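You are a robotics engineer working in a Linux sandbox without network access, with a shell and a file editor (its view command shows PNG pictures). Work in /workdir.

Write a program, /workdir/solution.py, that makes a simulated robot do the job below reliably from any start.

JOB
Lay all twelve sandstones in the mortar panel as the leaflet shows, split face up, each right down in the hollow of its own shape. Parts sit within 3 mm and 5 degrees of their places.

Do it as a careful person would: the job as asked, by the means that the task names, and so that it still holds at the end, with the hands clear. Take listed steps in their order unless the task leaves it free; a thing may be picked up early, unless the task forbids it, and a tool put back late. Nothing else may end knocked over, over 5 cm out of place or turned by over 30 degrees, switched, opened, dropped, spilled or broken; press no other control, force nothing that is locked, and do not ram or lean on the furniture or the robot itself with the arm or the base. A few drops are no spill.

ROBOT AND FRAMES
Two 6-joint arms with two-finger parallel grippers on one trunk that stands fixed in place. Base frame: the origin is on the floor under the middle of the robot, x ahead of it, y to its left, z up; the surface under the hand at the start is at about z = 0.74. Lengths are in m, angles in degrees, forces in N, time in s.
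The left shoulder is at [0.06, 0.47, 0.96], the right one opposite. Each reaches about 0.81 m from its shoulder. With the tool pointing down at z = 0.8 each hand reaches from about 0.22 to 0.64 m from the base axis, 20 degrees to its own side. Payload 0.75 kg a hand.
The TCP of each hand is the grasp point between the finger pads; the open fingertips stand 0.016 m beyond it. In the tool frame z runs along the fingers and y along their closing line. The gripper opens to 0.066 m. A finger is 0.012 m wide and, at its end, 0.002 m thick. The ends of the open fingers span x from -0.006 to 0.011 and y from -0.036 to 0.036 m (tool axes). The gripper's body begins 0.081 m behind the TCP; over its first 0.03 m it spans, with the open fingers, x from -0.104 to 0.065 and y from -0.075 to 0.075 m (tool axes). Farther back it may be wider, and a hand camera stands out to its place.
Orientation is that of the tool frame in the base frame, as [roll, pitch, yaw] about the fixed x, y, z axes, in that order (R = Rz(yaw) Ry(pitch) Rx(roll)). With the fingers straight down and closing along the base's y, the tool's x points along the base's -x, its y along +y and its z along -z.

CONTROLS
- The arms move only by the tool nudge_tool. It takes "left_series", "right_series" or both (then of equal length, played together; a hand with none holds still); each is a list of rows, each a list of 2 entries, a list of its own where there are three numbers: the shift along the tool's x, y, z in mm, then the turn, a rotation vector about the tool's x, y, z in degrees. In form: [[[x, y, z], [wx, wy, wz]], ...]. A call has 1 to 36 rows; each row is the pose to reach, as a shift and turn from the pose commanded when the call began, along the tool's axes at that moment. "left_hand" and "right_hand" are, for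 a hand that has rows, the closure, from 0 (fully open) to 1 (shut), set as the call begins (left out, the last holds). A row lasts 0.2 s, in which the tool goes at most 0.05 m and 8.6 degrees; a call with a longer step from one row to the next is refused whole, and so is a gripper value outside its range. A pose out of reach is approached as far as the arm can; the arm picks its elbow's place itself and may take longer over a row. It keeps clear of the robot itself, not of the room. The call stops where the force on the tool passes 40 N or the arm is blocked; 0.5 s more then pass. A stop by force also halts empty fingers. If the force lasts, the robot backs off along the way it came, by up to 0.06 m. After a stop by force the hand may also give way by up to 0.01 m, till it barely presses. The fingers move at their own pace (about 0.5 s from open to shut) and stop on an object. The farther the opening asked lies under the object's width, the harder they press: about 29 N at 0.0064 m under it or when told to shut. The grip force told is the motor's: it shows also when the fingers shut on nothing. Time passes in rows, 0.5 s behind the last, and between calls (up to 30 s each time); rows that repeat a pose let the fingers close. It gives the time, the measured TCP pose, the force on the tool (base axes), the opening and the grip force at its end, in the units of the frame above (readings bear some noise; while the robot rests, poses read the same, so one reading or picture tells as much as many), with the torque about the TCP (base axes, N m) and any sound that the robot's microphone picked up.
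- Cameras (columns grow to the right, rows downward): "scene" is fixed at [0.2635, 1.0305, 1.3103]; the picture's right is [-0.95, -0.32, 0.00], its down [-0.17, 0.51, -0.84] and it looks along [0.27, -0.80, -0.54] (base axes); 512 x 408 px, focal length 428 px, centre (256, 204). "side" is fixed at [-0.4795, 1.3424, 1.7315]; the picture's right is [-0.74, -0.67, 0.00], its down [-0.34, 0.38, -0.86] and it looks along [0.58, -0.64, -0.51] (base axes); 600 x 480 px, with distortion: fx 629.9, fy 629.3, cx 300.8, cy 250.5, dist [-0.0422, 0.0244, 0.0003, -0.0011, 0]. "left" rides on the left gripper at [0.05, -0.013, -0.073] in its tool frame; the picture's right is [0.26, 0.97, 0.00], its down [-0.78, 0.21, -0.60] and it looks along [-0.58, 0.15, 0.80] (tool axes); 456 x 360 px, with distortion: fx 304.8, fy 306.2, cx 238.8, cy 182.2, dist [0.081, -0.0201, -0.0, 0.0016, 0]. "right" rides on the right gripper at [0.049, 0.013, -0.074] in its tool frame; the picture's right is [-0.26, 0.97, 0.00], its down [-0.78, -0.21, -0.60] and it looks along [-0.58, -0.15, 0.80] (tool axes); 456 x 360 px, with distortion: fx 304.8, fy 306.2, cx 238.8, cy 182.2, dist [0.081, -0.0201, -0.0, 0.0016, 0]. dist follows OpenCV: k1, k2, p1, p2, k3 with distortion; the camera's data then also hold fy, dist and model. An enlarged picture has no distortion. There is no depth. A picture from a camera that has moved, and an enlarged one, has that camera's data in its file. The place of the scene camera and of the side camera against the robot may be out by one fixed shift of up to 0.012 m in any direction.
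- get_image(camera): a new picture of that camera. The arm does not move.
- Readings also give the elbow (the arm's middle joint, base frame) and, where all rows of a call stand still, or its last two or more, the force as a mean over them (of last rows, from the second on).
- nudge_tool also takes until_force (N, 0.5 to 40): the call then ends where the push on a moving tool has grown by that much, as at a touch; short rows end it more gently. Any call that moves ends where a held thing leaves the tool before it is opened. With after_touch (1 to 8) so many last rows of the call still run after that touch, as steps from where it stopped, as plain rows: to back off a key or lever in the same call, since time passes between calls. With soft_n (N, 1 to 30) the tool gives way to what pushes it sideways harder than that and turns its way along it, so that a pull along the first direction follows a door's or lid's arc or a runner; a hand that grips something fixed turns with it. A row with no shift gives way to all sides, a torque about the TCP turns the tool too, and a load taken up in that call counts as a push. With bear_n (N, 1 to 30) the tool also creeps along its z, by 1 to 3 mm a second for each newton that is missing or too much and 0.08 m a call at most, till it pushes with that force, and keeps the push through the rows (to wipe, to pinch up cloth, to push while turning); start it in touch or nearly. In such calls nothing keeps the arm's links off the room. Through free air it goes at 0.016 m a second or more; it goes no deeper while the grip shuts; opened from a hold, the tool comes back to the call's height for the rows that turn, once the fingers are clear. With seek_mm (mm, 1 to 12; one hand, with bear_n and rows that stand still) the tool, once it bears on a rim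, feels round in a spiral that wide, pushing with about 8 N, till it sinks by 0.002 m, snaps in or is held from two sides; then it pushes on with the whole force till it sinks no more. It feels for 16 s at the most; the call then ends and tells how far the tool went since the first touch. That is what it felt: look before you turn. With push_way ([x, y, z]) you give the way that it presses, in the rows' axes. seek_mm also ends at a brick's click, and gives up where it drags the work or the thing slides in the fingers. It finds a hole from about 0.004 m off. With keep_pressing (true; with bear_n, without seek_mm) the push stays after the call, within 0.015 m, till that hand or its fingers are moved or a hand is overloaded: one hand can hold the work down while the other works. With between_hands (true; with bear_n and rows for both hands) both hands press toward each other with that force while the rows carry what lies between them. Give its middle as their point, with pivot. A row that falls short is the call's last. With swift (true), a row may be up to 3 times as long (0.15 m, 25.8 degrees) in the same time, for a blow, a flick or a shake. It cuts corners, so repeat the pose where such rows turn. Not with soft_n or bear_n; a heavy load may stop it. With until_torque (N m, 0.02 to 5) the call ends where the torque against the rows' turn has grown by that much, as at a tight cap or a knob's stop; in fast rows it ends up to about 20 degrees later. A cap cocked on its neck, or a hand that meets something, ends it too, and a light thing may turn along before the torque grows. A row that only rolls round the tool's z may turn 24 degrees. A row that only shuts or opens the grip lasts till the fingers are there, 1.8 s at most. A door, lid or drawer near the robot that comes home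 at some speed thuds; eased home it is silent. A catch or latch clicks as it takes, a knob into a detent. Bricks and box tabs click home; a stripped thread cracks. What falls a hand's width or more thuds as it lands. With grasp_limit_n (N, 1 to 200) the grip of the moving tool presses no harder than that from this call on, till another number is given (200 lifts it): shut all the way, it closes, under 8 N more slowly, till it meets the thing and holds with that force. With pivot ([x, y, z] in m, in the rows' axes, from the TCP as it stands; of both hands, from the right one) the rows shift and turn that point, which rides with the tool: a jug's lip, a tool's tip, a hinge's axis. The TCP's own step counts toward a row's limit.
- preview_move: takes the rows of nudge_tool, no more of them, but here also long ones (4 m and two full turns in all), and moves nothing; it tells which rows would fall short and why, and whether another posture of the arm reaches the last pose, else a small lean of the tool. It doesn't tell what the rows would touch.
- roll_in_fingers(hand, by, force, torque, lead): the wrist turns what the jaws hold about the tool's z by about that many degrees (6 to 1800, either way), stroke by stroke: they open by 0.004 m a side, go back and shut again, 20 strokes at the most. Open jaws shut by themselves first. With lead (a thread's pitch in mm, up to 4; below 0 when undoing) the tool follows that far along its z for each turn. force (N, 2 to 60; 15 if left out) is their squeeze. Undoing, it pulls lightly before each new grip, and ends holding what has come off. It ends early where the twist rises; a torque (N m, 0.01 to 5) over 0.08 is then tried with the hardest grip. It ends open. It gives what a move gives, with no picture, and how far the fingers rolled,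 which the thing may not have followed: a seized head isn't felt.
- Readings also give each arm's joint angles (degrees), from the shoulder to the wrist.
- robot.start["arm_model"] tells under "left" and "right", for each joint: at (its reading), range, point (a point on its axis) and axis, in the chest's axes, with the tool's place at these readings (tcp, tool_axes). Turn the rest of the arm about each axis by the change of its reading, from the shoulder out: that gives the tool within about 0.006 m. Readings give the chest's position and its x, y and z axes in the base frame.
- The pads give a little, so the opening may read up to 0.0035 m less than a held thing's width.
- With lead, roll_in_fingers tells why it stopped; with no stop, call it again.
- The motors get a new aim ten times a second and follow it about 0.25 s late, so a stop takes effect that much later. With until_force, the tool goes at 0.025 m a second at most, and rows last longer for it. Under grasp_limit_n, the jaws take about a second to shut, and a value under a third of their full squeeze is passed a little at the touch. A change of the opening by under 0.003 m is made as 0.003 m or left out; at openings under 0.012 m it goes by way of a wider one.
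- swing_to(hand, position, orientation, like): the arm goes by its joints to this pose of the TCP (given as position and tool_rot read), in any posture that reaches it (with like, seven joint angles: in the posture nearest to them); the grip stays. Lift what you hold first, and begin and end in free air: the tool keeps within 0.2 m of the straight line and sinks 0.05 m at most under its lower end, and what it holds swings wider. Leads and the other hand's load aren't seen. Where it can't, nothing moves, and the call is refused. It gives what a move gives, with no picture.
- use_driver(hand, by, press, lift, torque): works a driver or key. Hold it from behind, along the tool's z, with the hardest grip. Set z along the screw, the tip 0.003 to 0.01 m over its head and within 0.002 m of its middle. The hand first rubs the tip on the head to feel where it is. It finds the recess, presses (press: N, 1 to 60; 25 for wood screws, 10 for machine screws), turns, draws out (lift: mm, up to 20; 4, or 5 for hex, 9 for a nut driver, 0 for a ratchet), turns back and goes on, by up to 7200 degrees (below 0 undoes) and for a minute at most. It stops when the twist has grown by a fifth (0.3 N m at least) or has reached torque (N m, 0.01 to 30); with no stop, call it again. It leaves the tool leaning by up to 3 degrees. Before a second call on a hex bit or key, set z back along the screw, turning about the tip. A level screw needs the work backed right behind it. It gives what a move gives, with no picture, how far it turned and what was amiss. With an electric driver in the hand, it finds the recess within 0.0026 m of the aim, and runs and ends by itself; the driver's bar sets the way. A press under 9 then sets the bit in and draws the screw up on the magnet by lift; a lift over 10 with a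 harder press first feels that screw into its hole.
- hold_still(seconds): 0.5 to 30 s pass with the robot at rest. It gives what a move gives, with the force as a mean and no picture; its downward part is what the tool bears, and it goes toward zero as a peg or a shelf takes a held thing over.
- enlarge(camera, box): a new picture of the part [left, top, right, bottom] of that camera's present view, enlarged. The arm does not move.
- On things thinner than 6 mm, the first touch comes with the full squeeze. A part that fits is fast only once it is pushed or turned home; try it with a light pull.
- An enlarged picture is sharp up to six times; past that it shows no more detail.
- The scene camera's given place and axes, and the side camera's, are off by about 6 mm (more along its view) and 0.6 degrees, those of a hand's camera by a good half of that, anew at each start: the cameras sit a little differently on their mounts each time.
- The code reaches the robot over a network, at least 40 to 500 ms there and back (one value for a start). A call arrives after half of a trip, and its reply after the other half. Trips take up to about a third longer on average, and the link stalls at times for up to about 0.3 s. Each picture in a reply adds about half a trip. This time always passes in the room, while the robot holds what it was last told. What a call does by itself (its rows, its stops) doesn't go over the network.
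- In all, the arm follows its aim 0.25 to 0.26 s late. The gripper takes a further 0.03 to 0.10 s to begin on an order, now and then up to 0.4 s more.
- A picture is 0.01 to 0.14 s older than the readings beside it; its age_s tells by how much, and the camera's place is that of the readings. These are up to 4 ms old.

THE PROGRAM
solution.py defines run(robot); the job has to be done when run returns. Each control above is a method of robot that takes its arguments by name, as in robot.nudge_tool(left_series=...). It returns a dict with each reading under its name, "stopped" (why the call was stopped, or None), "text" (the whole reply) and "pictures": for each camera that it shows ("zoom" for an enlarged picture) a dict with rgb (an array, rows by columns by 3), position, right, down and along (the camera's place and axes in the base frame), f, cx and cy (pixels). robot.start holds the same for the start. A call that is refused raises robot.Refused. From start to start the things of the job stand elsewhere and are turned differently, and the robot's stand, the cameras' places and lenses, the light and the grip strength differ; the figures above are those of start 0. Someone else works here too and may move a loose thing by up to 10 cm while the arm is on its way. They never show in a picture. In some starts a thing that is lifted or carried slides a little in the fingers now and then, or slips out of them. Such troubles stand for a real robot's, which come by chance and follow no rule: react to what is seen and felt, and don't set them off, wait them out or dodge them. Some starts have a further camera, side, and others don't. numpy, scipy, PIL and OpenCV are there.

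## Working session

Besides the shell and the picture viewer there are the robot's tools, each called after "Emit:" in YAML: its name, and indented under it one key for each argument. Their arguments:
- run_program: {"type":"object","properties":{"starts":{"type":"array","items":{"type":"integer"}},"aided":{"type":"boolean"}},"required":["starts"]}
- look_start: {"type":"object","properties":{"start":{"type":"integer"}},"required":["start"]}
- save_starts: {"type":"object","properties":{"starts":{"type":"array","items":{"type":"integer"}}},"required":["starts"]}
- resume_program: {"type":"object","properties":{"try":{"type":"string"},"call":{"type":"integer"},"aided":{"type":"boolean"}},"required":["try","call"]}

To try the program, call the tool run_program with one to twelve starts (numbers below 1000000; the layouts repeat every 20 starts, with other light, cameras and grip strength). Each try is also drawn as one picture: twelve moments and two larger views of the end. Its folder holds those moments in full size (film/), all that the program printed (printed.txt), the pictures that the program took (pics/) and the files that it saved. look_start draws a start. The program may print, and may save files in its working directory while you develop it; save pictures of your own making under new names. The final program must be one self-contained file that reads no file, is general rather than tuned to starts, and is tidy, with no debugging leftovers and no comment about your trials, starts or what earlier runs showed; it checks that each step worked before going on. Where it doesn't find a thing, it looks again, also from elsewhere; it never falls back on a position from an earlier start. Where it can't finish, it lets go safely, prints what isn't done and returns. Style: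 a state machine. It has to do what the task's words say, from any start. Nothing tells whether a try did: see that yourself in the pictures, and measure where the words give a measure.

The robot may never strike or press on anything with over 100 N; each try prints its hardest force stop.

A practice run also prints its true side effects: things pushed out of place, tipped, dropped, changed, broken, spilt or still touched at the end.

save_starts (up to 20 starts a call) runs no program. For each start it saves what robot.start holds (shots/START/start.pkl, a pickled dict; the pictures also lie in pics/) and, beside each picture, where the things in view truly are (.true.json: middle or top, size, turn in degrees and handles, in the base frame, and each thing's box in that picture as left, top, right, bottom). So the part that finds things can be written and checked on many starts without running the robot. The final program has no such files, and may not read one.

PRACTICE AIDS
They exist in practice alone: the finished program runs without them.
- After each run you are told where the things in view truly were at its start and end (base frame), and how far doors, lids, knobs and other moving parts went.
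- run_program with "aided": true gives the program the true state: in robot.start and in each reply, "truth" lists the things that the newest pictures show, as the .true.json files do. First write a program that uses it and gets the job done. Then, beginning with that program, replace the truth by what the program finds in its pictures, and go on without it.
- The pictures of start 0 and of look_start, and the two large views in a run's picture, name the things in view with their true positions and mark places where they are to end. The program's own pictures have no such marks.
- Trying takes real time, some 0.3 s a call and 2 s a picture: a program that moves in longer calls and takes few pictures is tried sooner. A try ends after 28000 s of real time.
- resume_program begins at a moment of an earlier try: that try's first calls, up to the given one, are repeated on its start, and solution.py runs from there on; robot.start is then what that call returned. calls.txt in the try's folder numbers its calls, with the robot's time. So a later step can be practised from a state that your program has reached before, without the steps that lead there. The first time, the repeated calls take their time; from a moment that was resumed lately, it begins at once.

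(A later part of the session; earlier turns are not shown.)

View /workdir/view/sh.jpg

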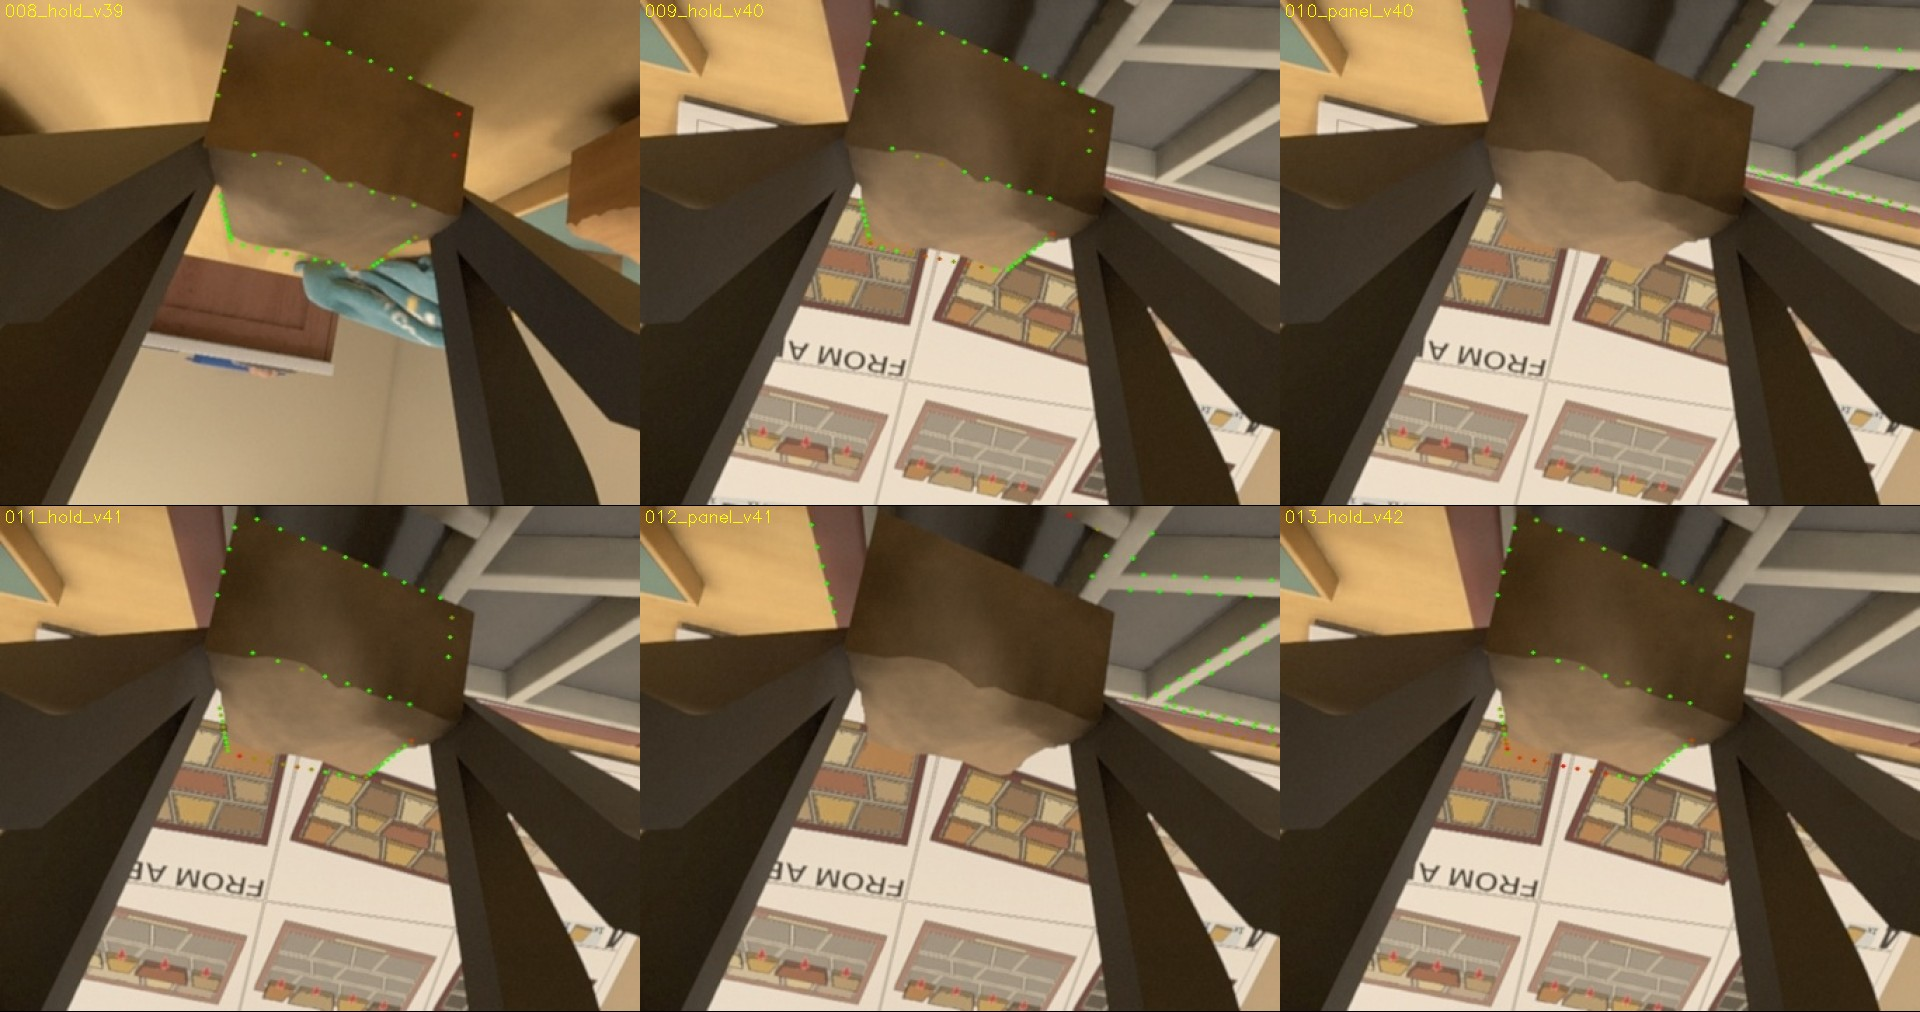

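```bash
cd /workdir; grep -v '^     v' runs/011_start13/notes.txt | grep -v "   panel 0.[6-9]\|^-- choose\|^-- carry\|   down\|   shut\|  over\|lay cost" | sed 's/  */ /g; s/np.float64//g' | cut -c1-130 | awk '/^--/{printf "\n%s |",$0; next}{printf "%s;",$0}' | cut -c1-420 | sed -n '/inspect 3 /,/inspect 7 /p' | head -60
```

```text
-- inspect 3 left t=453 | found 3 0.56 [409.1 -96.3 756.5] yaw -99 tilt 18;
-- pick 3 right t=469 | grip left p8 a0 h16 cost 0.1 lay 0.066 [-55. 60.6 46.5 -13.6 52.2 48.9]; pre 0.62 0.59 32 col 4.8 [-0.1 0. 2.9 0.3 -2.4 1.9];
-- inspect 3 left t=482 | found 3 0.68 [406.1 -92.4 754.1] yaw 73 tilt 0;
-- pick 3 left t=495 | grip right p0 a0 h11 cost 0.0 fetch 0.066 [ 46.6 44. 77.1 2.9 61.8 157.6]; pre 0.88 0.87 59 col 0.8 [ 0.1 0.8 -0.4 -3.4 -5.5 -1.9]; hold 0.81 0.78 49 col 2.1 [-0.7 1.2 0.1 -0.2 -0.1 -1.9] open -0.6;
-- set_down 3 right t=521 | set down at (array([0.4, 0. , 0.7]), (0.0), (10.000000000000012)); hold 0.79 0.78 48 col 4.2 [-0.2 1. -0. -0.1 0. -4.8] open -0.6; put [-0.3 0.1 -0.3 0.7 -1.6 -3.2];
-- pick 3 right t=550 | grip left p8 a0 h16 cost 0.1 lay 0.066 [-56.5 49.5 68.4 6.3 60.1 -61.4]; pre 0.86 0.82 45 col 2.8 [-0.3 -0.7 0.3 1.3 4.3 -0.3];!! stopped stopped in row 8 (left hand): the held thing left the tool; the commanded pose is now the measured one;!! trouble Interrupted('stopped in row 8 (left hand): the held thing left the tool; the commanded pose is now the measured one');
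-- recover 3 left t=577 |!! lost the stone at [0.4 0. 0.8];
-- search 3 left t=583 | found 3 0.79 [378.4 29.7 740.8] yaw -0 tilt 3;
-- inspect 3 left t=595 | found 3 0.77 [377.4 29.3 740.8] yaw -1 tilt 0;
-- pick 3 left t=603 | grip left p24 a0 h17 cost 1.0 lay 0.066 [-61.6 45. 80.8 28.1 48.4 -81.6]; pre 0.87 0.85 39 col 2.3 [-0.2 -0.6 0.1 -0.7 -0.2 -0.8]; hold 0.69 0.66 42 col 1.0 [-2.2 5. -1.7 -0.5 0.1 1.9] open -0.6;
-- align 3 left t=626 | hold 0.62 0.60 39 col 3.6 [-2.8 6.4 1.2 -2.3 -1.2 2.4] open -0.6;
-- set_down 3 left t=626 | set down at (array([0.4, 0.1, 0.7]), (0.0), (19.999999999999993)); hold 0.65 0.65 43 col 5.0 [-0.8 3.6 0.4 -0.3 -0.1 1.4] open -0.6; put [-0.1 -0.3 -0. 1. -1.4 1.2];
-- pick 3 left t=645 | grip left p8 a0 h16 cost 0.1 lay 0.066 [-51.1 44.8 78. 6.3 54.7 -56.8]; pre 0.85 0.81 46 col 3.0 [-0.2 -0.7 0. 3.3 2. -0.5]; hold 0.66 0.64 42 col 3.3 [-0.1 -0.7 -0.4 0.4 0.5 -0.6] open -0.6;
-- align 3 left t=667 | hold 0.73 0.63 42 col 2.5 [-1.2 -1.3 -0.1 0.3 -0.7 -0.9] open -0.6;
-- insert 3 left t=667 | in [ 0.1 0. 0.2 -0.1 -0.2 -1.9] [-6.5, 3.0, 3.3];
-- check 3 left t=680 | seat 3 0.76 0.75 83 col 2.3 [-1.8 -1. -0. 0.2 -0.8 -2.3] top -1.2;
-- inspect 4 left t=690 | found 4 0.64 [ 548.5 -239. 753.9] yaw 178 tilt 1;
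-- pick 4 right t=706 | grip right p0 a0 h11 cost 0.0 fetch 0.066 [ 24.2 49.8 65.6 2.9 67.5 -149.9]; pre 0.87 0.85 41 col 2.3 [-0. 0.1 -0.7 1.7 3.9 -2.2]; hold 0.73 0.71 47 col 3.3 [ 0.1 6.4 -0.4 1.3 -0.1 -1.3] open -0.6;
-- set_down 4 right t=736 | set down at (array([0.4, 0.1, 0.7]), (59.99999999999999), (10.000000000000012)); hold 0.69 0.67 47 col 1.5 [-0.3 -6.1 1. 0.7 0.2 -0.8] open -0.6; put [ 0.4 -0.2 -0.1 -0.5 2.3 -1.1];
-- pick 4 right t=756 | grip left p0 a0 h16 cost 0.0 lay 0.066 [ -48.6 46.8 73.7 -1.6 61.7 -109.7]; pre 0.64 0.57 56 col 2.4 [-0.2 0.2 0.2 5.9 -1.8 0.3]; hold 0.77 0.73 28 col 2.5 [ -1.5 13.1 1.2 -10.5 0.7 -5.1] open -0.6;
-- align 4 left t=790 | hold 0.72 0.70 24 col 3.1 [ -2.8 -10.8 -1. -2. 2.3 -8.1] open -0.6;
-- align 4 left t=794 | hold 0.66 0.74 23 col 1.0 [ 1.9 1.5 -1. -2.9 -1.4 3.3] open -0.6;
-- insert 4 left t=794 | in [-0.1 -0.1 0.3 0.6 0.7 -2.6] [0.7, -0.1, 0.6];
-- check 4 left t=805 | seat 4 0.78 0.72 84 col 2.1 [-0.6 1.7 -0.5 0.3 -0.9 -1.1] top -0.0;
-- inspect 5 left t=814 | found 5 0.63 [536.4 -84. 755.1] yaw -90 tilt 5;
-- pick 5 right t=832 | grip right p-8 a0 h11 cost 0.1 fetch 0.066 [ 37.1 60.3 44.7 5.8 70.1 129.4]; pre 0.82 0.69 41 col 0.5 [-0.2 0.2 -0.2 1. 4.1 -2.4]; hold 0.77 0.65 31 col 1.7 [-1.3 2.4 0.3 1.2 -0.3 -2.7] open -0.1;
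-- set_down 5 right t=855 | set down at (array([0.4, 0. , 0.7]), (-149.99999999999997), (10.000000000000012)); hold 0.69 0.64 31 col 2.8 [-1. 1.4 0.1 1.2 -0.5 -0.8] open -0.1; put [-0.3 0.2 -0.1 1.1 -1.6 -1.1];
-- pick 5 right t=884 | grip left p0 a0 h16 cost 0.0 lay 0.066 [-51. 50.3 66.6 -1.6 65.2 97.8]; pre 0.88 0.85 39 col 1.9 [-0. 0.3 -6.4 -3.6 -2.2 -0.4];!! stopped stopped in row 7 (left hand): the held thing left the tool; the commanded pose is now the measured one;!! trouble Interrupted('stopped in row 7 (left hand): the held thing left the tool; the commanded pose is now the measured one');
-- recover 5 left t=916 |!! lost the stone at [0.4 0.1 0.8];
-- search 5 left t=923 | found 5 0.75 [401.4 52.5 740.6] yaw -155 tilt 0;
-- inspect 5 left t=934 | found 5 0.78 [402.4 50.8 739.8] yaw -156 tilt 4;
-- pick 5 left t=942 | grip left p-16 a0 h16 cost 0.4 lay 0.054 [-56.5 47. 75.3 17.2 55.6 86.8]; pre 0.88 0.79 42 col 1.6 [-0.1 0.2 -0. 0.7 0.3 -0.6]; hold 0.72 0.71 32 col 2.7 [ 0.9 1.7 0.4 1.9 0.6 -1. ] open -0.5;
-- align 5 left t=973 | hold 0.71 0.68 33 col 1.0 [-0.4 5. -1.1 2.9 -0.7 -2.8] open -0.5;
-- insert 5 left t=973 | in [ 0.2 -0.7 0.1 2.4 -0.1 0.5] [-0.7, 1.9, 6.7];
-- check 5 left t=987 | seat 5 0.76 0.72 109 col 2.2 [-0.9 5. 0.3 -7. -0.3 4.2] top 8.4;
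-- inspect 5 left t=996 | found 5 0.69 [439.3 238.1 758.5] yaw -20 tilt 7;
-- pick 5 left t=1002 | grip left p16 a0 h16 cost 0.4 lay 0.046 [-30.6 28.5 105.8 -3.1 37.5 -10.9]; pre 0.72 0.71 41 col 1.5 [-0.1 0.2 0.3 0. 0.6 -1. ]; hold 0.72 0.71 32 col 4.6 [-0.6 1.4 -0.3 2.1 -0.2 -0.2] open -0.5;
-- align 5 left t=1025 | hold 0.75 0.74 33 col 4.8 [-0.2 -0.2 0.2 0.3 0.1 -0.1] open -0.5;
-- insert 5 left t=1025 | in [ 0.2 -0.4 -0.1 0.9 1.2 -0.9] [-1.7, 2.6, 5.1];
-- check 5 left t=1040 | seat 5 0.80 0.76 112 col 0.6 [-0.7 -0.6 -0.2 -1.4 0.9 -2. ] top -1.3;
-- search 6 left t=1049 | found 11 0.76 [679.1 607.6 749.6] yaw 157 tilt 1;
-- search 6 left t=1060 | found 6 0.77 [377. 586.8 745.6] yaw 7 tilt 16;
-- pick 6 left t=1069 | grip left p-8 a0 h16 cost 0.1 lay 0.066 [ 26.7 19.7 126.6 -18.8 33.6 33.9]; pre 0.86 0.86 31 col 2.4 [-0. -0.2 1.4 -0.4 0.3 0.9]; hold 0.64 0.64 25 col 2.9 [-0.4 1.8 -1.4 -0.5 0.1 -2.6] open -0.6;
-- align 6 left t=1097 | hold 0.72 0.70 24 col 0.5 [ 0. -2.6 0.6 0.1 -0. 0.7] open -0.6;
-- insert 6 left t=1097 | in [-0.1 -0.4 -0. 1.1 -0.1 -0.4] [-0.1, -1.0, 3.5];
-- check 6 left t=1112 | seat 6 0.73 0.67 81 col 0.7 [-0.5 -0.8 1. 0.9 -0.3 -1.4] top -0.8;
-- inspect 7 left t=1120 | found 7 0.80 [606.9 432.7 750.3] yaw -118 tilt 0;
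```

```bash
cd /workdir && ls && wc -l src/*.py dev/*.py && cat src/a_geometry.py src/b_kinematics.py
```

```text
__pycache__
dev
notes.txt
pics
runs
shots
solution.py
src
start0
view
   258 src/a_geometry.py
   130 src/b_kinematics.py
   357 src/c_vision.py
   249 src/d_arm.py
   101 src/e_table.py
   177 src/f_plan.py
   532 src/g_job.py
    39 dev/dbg.py
    12 dev/fake.py
    85 dev/fitpanel0.py
    17 dev/grid.py
    12 dev/judge.py
    42 dev/kin.py
    50 dev/lib.py
    20 dev/logrob.py
    25 dev/mkcases.py
    18 dev/mont.py
    20 dev/p2.py
    29 dev/p3.py
    82 dev/p4.py
    77 dev/p5.py
    14 dev/p6.py
    35 dev/p7.py
    33 dev/phead.py
    51 dev/probe_lib.py
    24 dev/reach.py
    19 dev/section.py
    11 dev/sh.py
    15 dev/sum.py
    23 dev/t_band.py
    19 dev/t_basin.py
    42 dev/t_cal.py
    23 dev/t_col.py
    11 dev/t_f.py
    43 dev/t_finger.py
    42 dev/t_fit.py
    13 dev/t_mask.py
    31 dev/t_misc.py
    23 dev/t_old.py
    20 dev/t_panel.py
    28 dev/t_plan.py
    22 dev/t_reach2.py
    19 dev/t_rec.py
     6 dev/t_scene.py
    28 dev/t_search.py
     9 dev/truth.py
  2936 total
"""Lay twelve sandstones in the mortar panel, in the order and places of the leaflet.

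Panel and stones are located by fitting their drawings to the edges in the pictures.  The
panel is also the target on which the arms and hand cameras are calibrated.  A state machine
(class Job) fetches, lays and checks one stone after the other.
Lengths are in m and angles in degrees unless a name says otherwise; poses are 4x4 matrices.
"""
import collections
import copy
import functools
import itertools

import cv2
import numpy as np
from scipy.ndimage import gaussian_filter1d
from scipy.optimize import least_squares
from scipy.spatial.transform import Rotation

# ---------------------------------------------------------------------------------------------
# Poses
# ---------------------------------------------------------------------------------------------

X, Y, Z = np.eye(3)
inv, norm = np.linalg.inv, np.linalg.norm


def pose(R=None, p=(0.0, 0.0, 0.0)):
    T = np.eye(4)
    if R is not None:
        T[:3, :3] = R
    T[:3, 3] = p
    return T


def shift(x=0.0, y=0.0, z=0.0):
    return pose(p=(x, y, z))


def rot(axis, angle):
    return cv2.Rodrigues(np.radians(angle) * axis)[0]


def turn(axis, angle):
    return pose(rot(axis, angle))


def twist_pose(v):
    """Pose of a rotation vector (rad) followed by a shift."""
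    return pose(cv2.Rodrigues(np.asarray(v[:3], float))[0], v[3:])


def pose_twist(T):
    return np.r_[Rotation.from_matrix(T[:3, :3]).as_rotvec(), T[:3, 3]]


def apply(T, points):
    return np.asarray(points) @ T[:3, :3].T + T[:3, 3]


def unit(v):
    return v / np.maximum(norm(v, axis=-1, keepdims=True), 1e-12)


def wrap(angle):
    return (angle + 180.0) % 360.0 - 180.0


def yaw_of(T):
    return np.degrees(np.arctan2(T[1, 0] - T[0, 1], T[0, 0] + T[1, 1]))


def tilt_of(T):
    return np.degrees(np.arccos(np.clip(T[2, 2], -1.0, 1.0)))


def flat(x, y, z, yaw):
    return pose(rot(Z, yaw), (x, y, z))


def levelled(T, z=None):
    return flat(T[0, 3], T[1, 3], T[2, 3] if z is None else z, yaw_of(T))


def raised(T, height):
    return shift(z=height) @ T


def about(point, T):
    """The motion T carried out about a point instead of the origin."""
    return shift(*point) @ T @ shift(*-np.asarray(point))


def weights(turn_deg, shift_m):
    """Information matrix of a pose, from the spread of its turns and shifts."""
    spread = np.r_[np.radians(np.broadcast_to(turn_deg, 3)), np.broadcast_to(shift_m, 3)]
    return np.diag(spread ** -2.0)


def inward_normals(outline):
    along = unit(np.roll(outline, -1, 0) - outline)
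    return np.c_[-along[:, 1], along[:, 0]]


def inset(outline, by):
    """Convex, counter-clockwise outline with every side moved inward."""
    n = inward_normals(outline)
    m = np.roll(n, 1, 0)
    return outline + by * (n + m) / (1.0 + (n * m).sum(1))[:, None]


def at_height(outline, z):
    return np.c_[outline, np.full(len(outline), z)]


def rectangle(half_x, half_y):
    return np.array([[-half_x, -half_y], [half_x, -half_y], [half_x, half_y], [-half_x, half_y]])


# ---------------------------------------------------------------------------------------------
# The panel and its stones, as the leaflet draws them
# ---------------------------------------------------------------------------------------------
# Panel frame: origin in the middle of the plane of the mortar ribs, label on the -y side.
# Stone frame: origin in the centre of the underside, axes as the panel's once it is laid.

TABLE_Z = 0.74
BOARD_HEIGHT = 0.012
PANEL_HEIGHT = 0.026
RIB_Z = TABLE_Z + PANEL_HEIGHT
HOLLOW_DEPTH = 0.013
PANEL_OUTLINE = rectangle(0.176, 0.1025)
FIELD = rectangle(0.162, 0.0885)
HALF_RIB, HALF_JOINT, SPLIT_RISE = 0.003, 0.006, 0.0006
BED_JOINTS_MM = (88.5, 29.5, -20.5, -88.5)
CROSS_JOINTS_MM = (  # per row: x of each joint at the row's upper and lower side
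    ((-71.6, -84.2), (-14.8, 2.9), (106.4, 90.2)),
    ((-100.9, -85.1), (22.0, 6.2), (69.1, 87.3)),
    ((-52.4, -69.4), (-4.2, 10.3), (94.2, 82.0)))
LEAFLET_ROWS = (  # steps 2 to 4: colour and thickness (mm) of each stone
    (("brown", 26), ("yellow", 24), ("beige", 25), ("orange", 26)),
    (("beige", 25), ("red", 26), ("yellow", 24), ("cream", 25)),
    (("orange", 24), ("cream", 25), ("brown", 26), ("yellow", 24)))
TINTS = {  # log of red over green, green over blue and brightness, against the grey of the ribs
    "brown": (0.18, 0.22, -0.59), "yellow": (0.14, 0.48, -0.18), "beige": (0.09, 0.21, -0.2),
    "orange": (0.31, 0.42, -0.4), "red": (0.4, 0.19, -0.52), "cream": (0.04, 0.145, 0.02)}


class Edges:
    """Points along the straight edges of a drawing, with the edges' directions."""

    def __init__(self):
        self.points, self.along = np.zeros((0, 3)), np.zeros((0, 3))
        self.faces, self.kind = np.zeros((0, 2, 3)), np.zeros(0, int)

    def add(self, a, b, faces, kind, spacing):
        """faces: the outward normals of the two faces that meet in the edge."""
        count = max(2, int(round(norm(b - a) / spacing)))
        t = (np.arange(count)[:, None] + 0.75) / (count + 0.5)
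        self.points = np.r_[self.points, a + t * (b - a)]
        self.along = np.r_[self.along, np.tile(unit(b - a), (count, 1))]
        self.faces = np.r_[self.faces, np.tile(faces, (count, 1, 1))]
        self.kind = np.r_[self.kind, np.full(count, kind)]


RIB_EDGE, FRAME_EDGE, TOP_EDGE, FOOT_EDGE, CORNER_EDGE, FINGER_EDGE = range(6)


class Prism:
    """Upright convex body over an outline."""

    def __init__(self, outline, low, high):
        self.outline = outline
        self.foot, self.top = at_height(outline, low), at_height(outline, high)
        self.corners = np.r_[self.foot, self.top]
        self.sides = -at_height(inward_normals(outline), 0.0)
        self.planes = np.r_[self.sides, [Z, -Z]]
        self.offsets = np.r_[(self.sides * self.foot).sum(1), high, -low]

    def distance(self, T, points):
        """About how far the points lie outside the body at pose T (negative: inside)."""
        return (apply(inv(T), points) @ self.planes.T - self.offsets).max(-1)

    def moved_by(self, change):
        """How far a change of the body's pose moves its corners, at most."""
        return norm(apply(change, self.corners) - self.corners, axis=1).max()

    def hides(self, T, eye, points, margin):
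        """Which points the body at pose T hides from the eye."""
        to_body = inv(T)
        eye = apply(to_body, eye)
        rate = (apply(to_body, points) - eye) @ self.planes.T
        rate[abs(rate) < 1e-9] = 1e-9
        t = (self.offsets + margin - self.planes @ eye) / rate
        enter = np.where(rate < 0, t, 0.0).max(1)
        leave = np.where(rate > 0, t, 1.0).min(1)
        return enter < np.minimum(leave, 1.0)


class Stone(Prism):
    def __init__(self, row, column, cell, colour, thickness):
        outline = inset(cell, HALF_JOINT)
        moments = cv2.moments(np.float32(outline * 1000))
        centre = np.array([moments["m10"], moments["m01"]]) / moments["m00"] / 1000
        self.row, self.colour, self.height = row, colour, thickness
        self.name = f"{colour} stone (row {row + 1}, place {column + 1})"
        super().__init__(outline - centre, 0.0, self.height)
        self.seat = shift(*centre, -HOLLOW_DEPTH)
        self.hollow = inset(cell, HALF_RIB)
        self.width = np.ptp(outline[:, 1])
        self.mid_y = (self.outline[:, 1].min() + self.outline[:, 1].max()) / 2
        self.radius = norm(self.outline, axis=1).max()
        self.mass = 2300.0 * moments["m00"] * 1e-6 * thickness
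        self.face = at_height(np.concatenate([self.outline * share for share in (0.2, 0.45, 0.7)]), thickness)
        self.edges = Edges()
        for k, side in enumerate(self.sides):
            n = (k + 1) % 4
            self.edges.add(self.top[k], self.top[n], (side, Z), TOP_EDGE, 0.005)
            self.edges.add(self.foot[k], self.foot[n], (side, -Z), FOOT_EDGE, 0.005)
            self.edges.add(self.foot[n], self.top[n], (side, self.sides[n]), CORNER_EDGE, 0.005)


def draw_stones():
    stones = []
    for row, (joints, kinds) in enumerate(zip(CROSS_JOINTS_MM, LEAFLET_ROWS)):
        upper, lower = BED_JOINTS_MM[row:row + 2]
        ends = [(FIELD[0, 0] * 1000,) * 2, *joints, (FIELD[1, 0] * 1000,) * 2]
        for column, (colour, thickness) in enumerate(kinds):
            left, right = ends[column:column + 2]
            cell = [[left[1], lower], [right[1], lower], [right[0], upper], [left[0], upper]]
            stones.append(Stone(row, column, np.array(cell) / 1000, colour, thickness / 1000 + SPLIT_RISE))
    return stones


STONES = draw_stones()


class Panel(Prism):
    def __init__(self):
        super().__init__(PANEL_OUTLINE, -PANEL_HEIGHT, 0.0)
        self.edges = Edges()
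        for stone in STONES:
            rim = at_height(stone.hollow, 0.0)
            for k, wall in enumerate(at_height(inward_normals(stone.hollow), 0.0)):
                self.edges.add(rim[k], rim[(k + 1) % 4], (wall, Z), RIB_EDGE, 0.008)
        border = at_height(inset(FIELD, -0.0008), 0.0)
        for k, side in enumerate(self.sides):
            n = (k + 1) % 4
            self.edges.add(border[n], border[k], (Z, Z), RIB_EDGE, 0.008)
            self.edges.add(self.top[k], self.top[n], (side, Z), FRAME_EDGE, 0.008)
            self.edges.add(self.foot[k], self.foot[n], (side, -Z), FOOT_EDGE, 0.012)


PANEL = Panel()


def over_panel(panel, point, margin=0.005):
    return PANEL.distance(panel, [[*point[:2], RIB_Z]])[0] < margin


# ---------------------------------------------------------------------------------------------
# Kinematics
# ---------------------------------------------------------------------------------------------
# Joint vectors hold the six joints that move, signed as on the right arm.

SHOULDER = {"left": np.array([0.0597, 0.4702, 0.9605]), "right": np.array([0.0597, -0.4702, 0.9605])}
UPPER_ARM, FOREARM, HAND = np.array([0.06, 0.0, 0.3]), 0.3, 0.2
JOINT_SIGNS = {"left": np.array([-1, 1, 1, -1, 1, -1]), "right": np.ones(6)}
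JOINT_LOW = np.array([-120.0, -60.0, 18.0, -120.0, 12.0, -172.0])
JOINT_HIGH = np.array([120.0, 68.5, 150.0, 120.0, 123.0, 172.0])
HAND_TO_TOOL = np.array([[0.0, 0.0, 1.0], [0.0, 1.0, 0.0], [-1.0, 0.0, 0.0]])
FINGERS_DOWN = pose(np.diag([-1.0, 1.0, -1.0]))


def chain(side, q):
    """Tool pose, and a point on and the direction of every joint's axis."""
    R1 = rot(Z, q[0])
    R2 = R1 @ rot(Y, q[1])
    R3 = R2 @ rot(Y, q[2] - 90.0)
    R4 = R3 @ rot(X, q[3])
    R5 = R4 @ rot(Y, q[4])
    elbow = SHOULDER[side] + R2 @ UPPER_ARM
    wrist = elbow + FOREARM * R3[:, 0]
    tool = pose(R5 @ rot(X, q[5]) @ HAND_TO_TOOL, wrist + HAND * R5[:, 0])
    points = np.array([SHOULDER[side], SHOULDER[side], elbow, wrist, wrist, wrist])
    return tool, points, np.array([Z, R1[:, 1], R1[:, 1], R3[:, 0], R4[:, 1], R5[:, 0]])


def forward(side, q):
    return chain(side, q)[0]


def inverse(side, T):
    """Joints, elbow up, for a tool pose; None if the arm is too short."""
    wrist = T[:3, 3] - HAND * T[:3, 2] - SHOULDER[side]
    upper, reach = norm(UPPER_ARM), norm(wrist)
    if not 0.1 < reach < upper + FOREARM:
        return None
    crank = np.arctan2(UPPER_ARM[0], UPPER_ARM[2])
    rise = np.arccos((upper ** 2 + reach ** 2 - FOREARM ** 2) / (2 * upper * reach))
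    bend = np.arccos((reach ** 2 - upper ** 2 - FOREARM ** 2) / (2 * upper * FOREARM))
    q = np.degrees([np.arctan2(wrist[1], wrist[0]),
                    np.arctan2(norm(wrist[:2]), wrist[2]) - rise - crank, bend + crank])
    M = (rot(Z, q[0]) @ rot(Y, q[1] + q[2] - 90.0)).T @ T[:3, :3] @ HAND_TO_TOOL.T
    return np.r_[q, np.degrees([np.arctan2(M[1, 0], -M[2, 0]), np.arccos(np.clip(M[0, 0], -1, 1)),
                                np.arctan2(M[0, 1], M[0, 2])])]


def within_limits(q, margin=0.0):
    return q is not None and (q > JOINT_LOW + margin).all() and (q < JOINT_HIGH - margin).all()


def hand_pose(point, yaw=0.0, pitch=0.0):
    """Fingers down, camera looking toward yaw; with pitch the fingers lean that way too."""
    return pose(rot(Z, yaw) @ rot(Y, -pitch), point) @ FINGERS_DOWN


def gravity_torque(side, q, load):
    """Torque (N m) that the arm's weight and a load (kg) in the hand put on each joint."""
    tool, points, axes = chain(side, q)
    masses = ((0.8, (points[1] + points[2]) / 2, 2), (0.8, (points[2] + points[3]) / 2, 3),
              (1.0, (points[3] + tool[:3, 3]) / 2, 6), (load, tool[:3, 3], 6))
    return sum((np.cross(centre - points, -9.81 * mass * Z) * axes).sum(1) * (np.arange(6) < joints)
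               for mass, centre, joints in masses)


def path_coordinates(side, q):
    """Wrist x and y, tool height, spin about the vertical (unwrapped) and lean of the hand."""
    tool, points, _ = chain(side, q)
    upright = tool @ FINGERS_DOWN
    rough = q[0] - q[5] - q[3] * np.sin(np.radians(q[1] + q[2] - 90.0))
    spin = rough + wrap(yaw_of(upright) - rough)
    return np.r_[points[3, :2], tool[2, 3], spin, pose_twist(turn(Z, -spin) @ upright)[:2]]


def path_joints(side, coordinates):
    x, y, z, spin, *lean = coordinates
    T = turn(Z, spin) @ twist_pose([*lean, 0, 0, 0, 0]) @ FINGERS_DOWN
    T[:3, 3] = x + HAND * T[0, 2], y + HAND * T[1, 2], z
    return inverse(side, T)


def joint_path(side, start, goal, shares, bow=0.0):
    """Joints on a way that keeps a held stone level.  The wrist goes straight, or bows back."""
    a, b = path_coordinates(side, start), path_coordinates(side, goal)
    back = np.r_[bow * unit(SHOULDER[side][:2] - (a[:2] + b[:2]) / 2), np.zeros(4)]
    path = [path_joints(side, a + s * (b - a) + 4.0 * s * (1.0 - s) * back) for s in shares]
    if all(within_limits(q, -2.5) for q in path) and abs(np.diff([start, *path], axis=0)).max() < 35.0:
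        return path
    raised = np.array([0.0, -100.0 * bow, 0.0, 0.0, 0.0, 0.0])
    return [start + s * (goal - start) + 4.0 * s * (1.0 - s) * raised for s in shares]


# The hand frame has the tool's axes and its origin midway between the fingertips.
FINGERTIPS = np.array([0.0025, 0.0, 0.0136])
FULL_OPENING = 0.066


def finger_section(back):
    """Corners of a finger so far behind its tip; y runs outward from its inner face."""
    return np.array([[x, y, -back] for x in (0.0047 + 0.24 * back, -0.0047 - 0.326 * back)
                     for y in (0.083 * back, 0.0018 + 0.312 * back)])


def both_fingers(points, opening):
    return [(points + [0.0, opening / 2, 0.0]) * [1, way, 1] for way in (-1, 1)]


def lattice(low, high, step):
    axes = [np.linspace(a, b, int(np.ceil((b - a) / step)) + 1) for a, b in zip(low, high)]
    return np.stack(np.meshgrid(*axes), -1).reshape(-1, len(axes))


FINGER = np.concatenate([np.r_[section, (section[:2] + section[2:]) / 2] for section in
                         map(finger_section, (0.0, 0.004, 0.008, 0.013, 0.02, 0.03, 0.045, 0.068))])
HAND_BODY = np.r_[lattice((-0.107, -0.075, -0.125), (0.063, 0.075, -0.095), 0.03),   # gripper
                  lattice((0.035, -0.025, -0.095), (0.06, 0.025, -0.082), 0.03)]     # camera


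class OpenFingers:
    """The edges of the open fingers that their camera sees against the background."""

    def __init__(self):
        self.edges = Edges()
        for tip, root in zip(both_fingers(finger_section(0.0), FULL_OPENING),
                             both_fingers(finger_section(0.03), FULL_OPENING)):
            for a, b in ((tip[0], tip[2]), (tip[1], root[1]), (tip[2], root[2])):
                self.edges.add(a, b, (-Z, -Z), FINGER_EDGE, 0.003)
```

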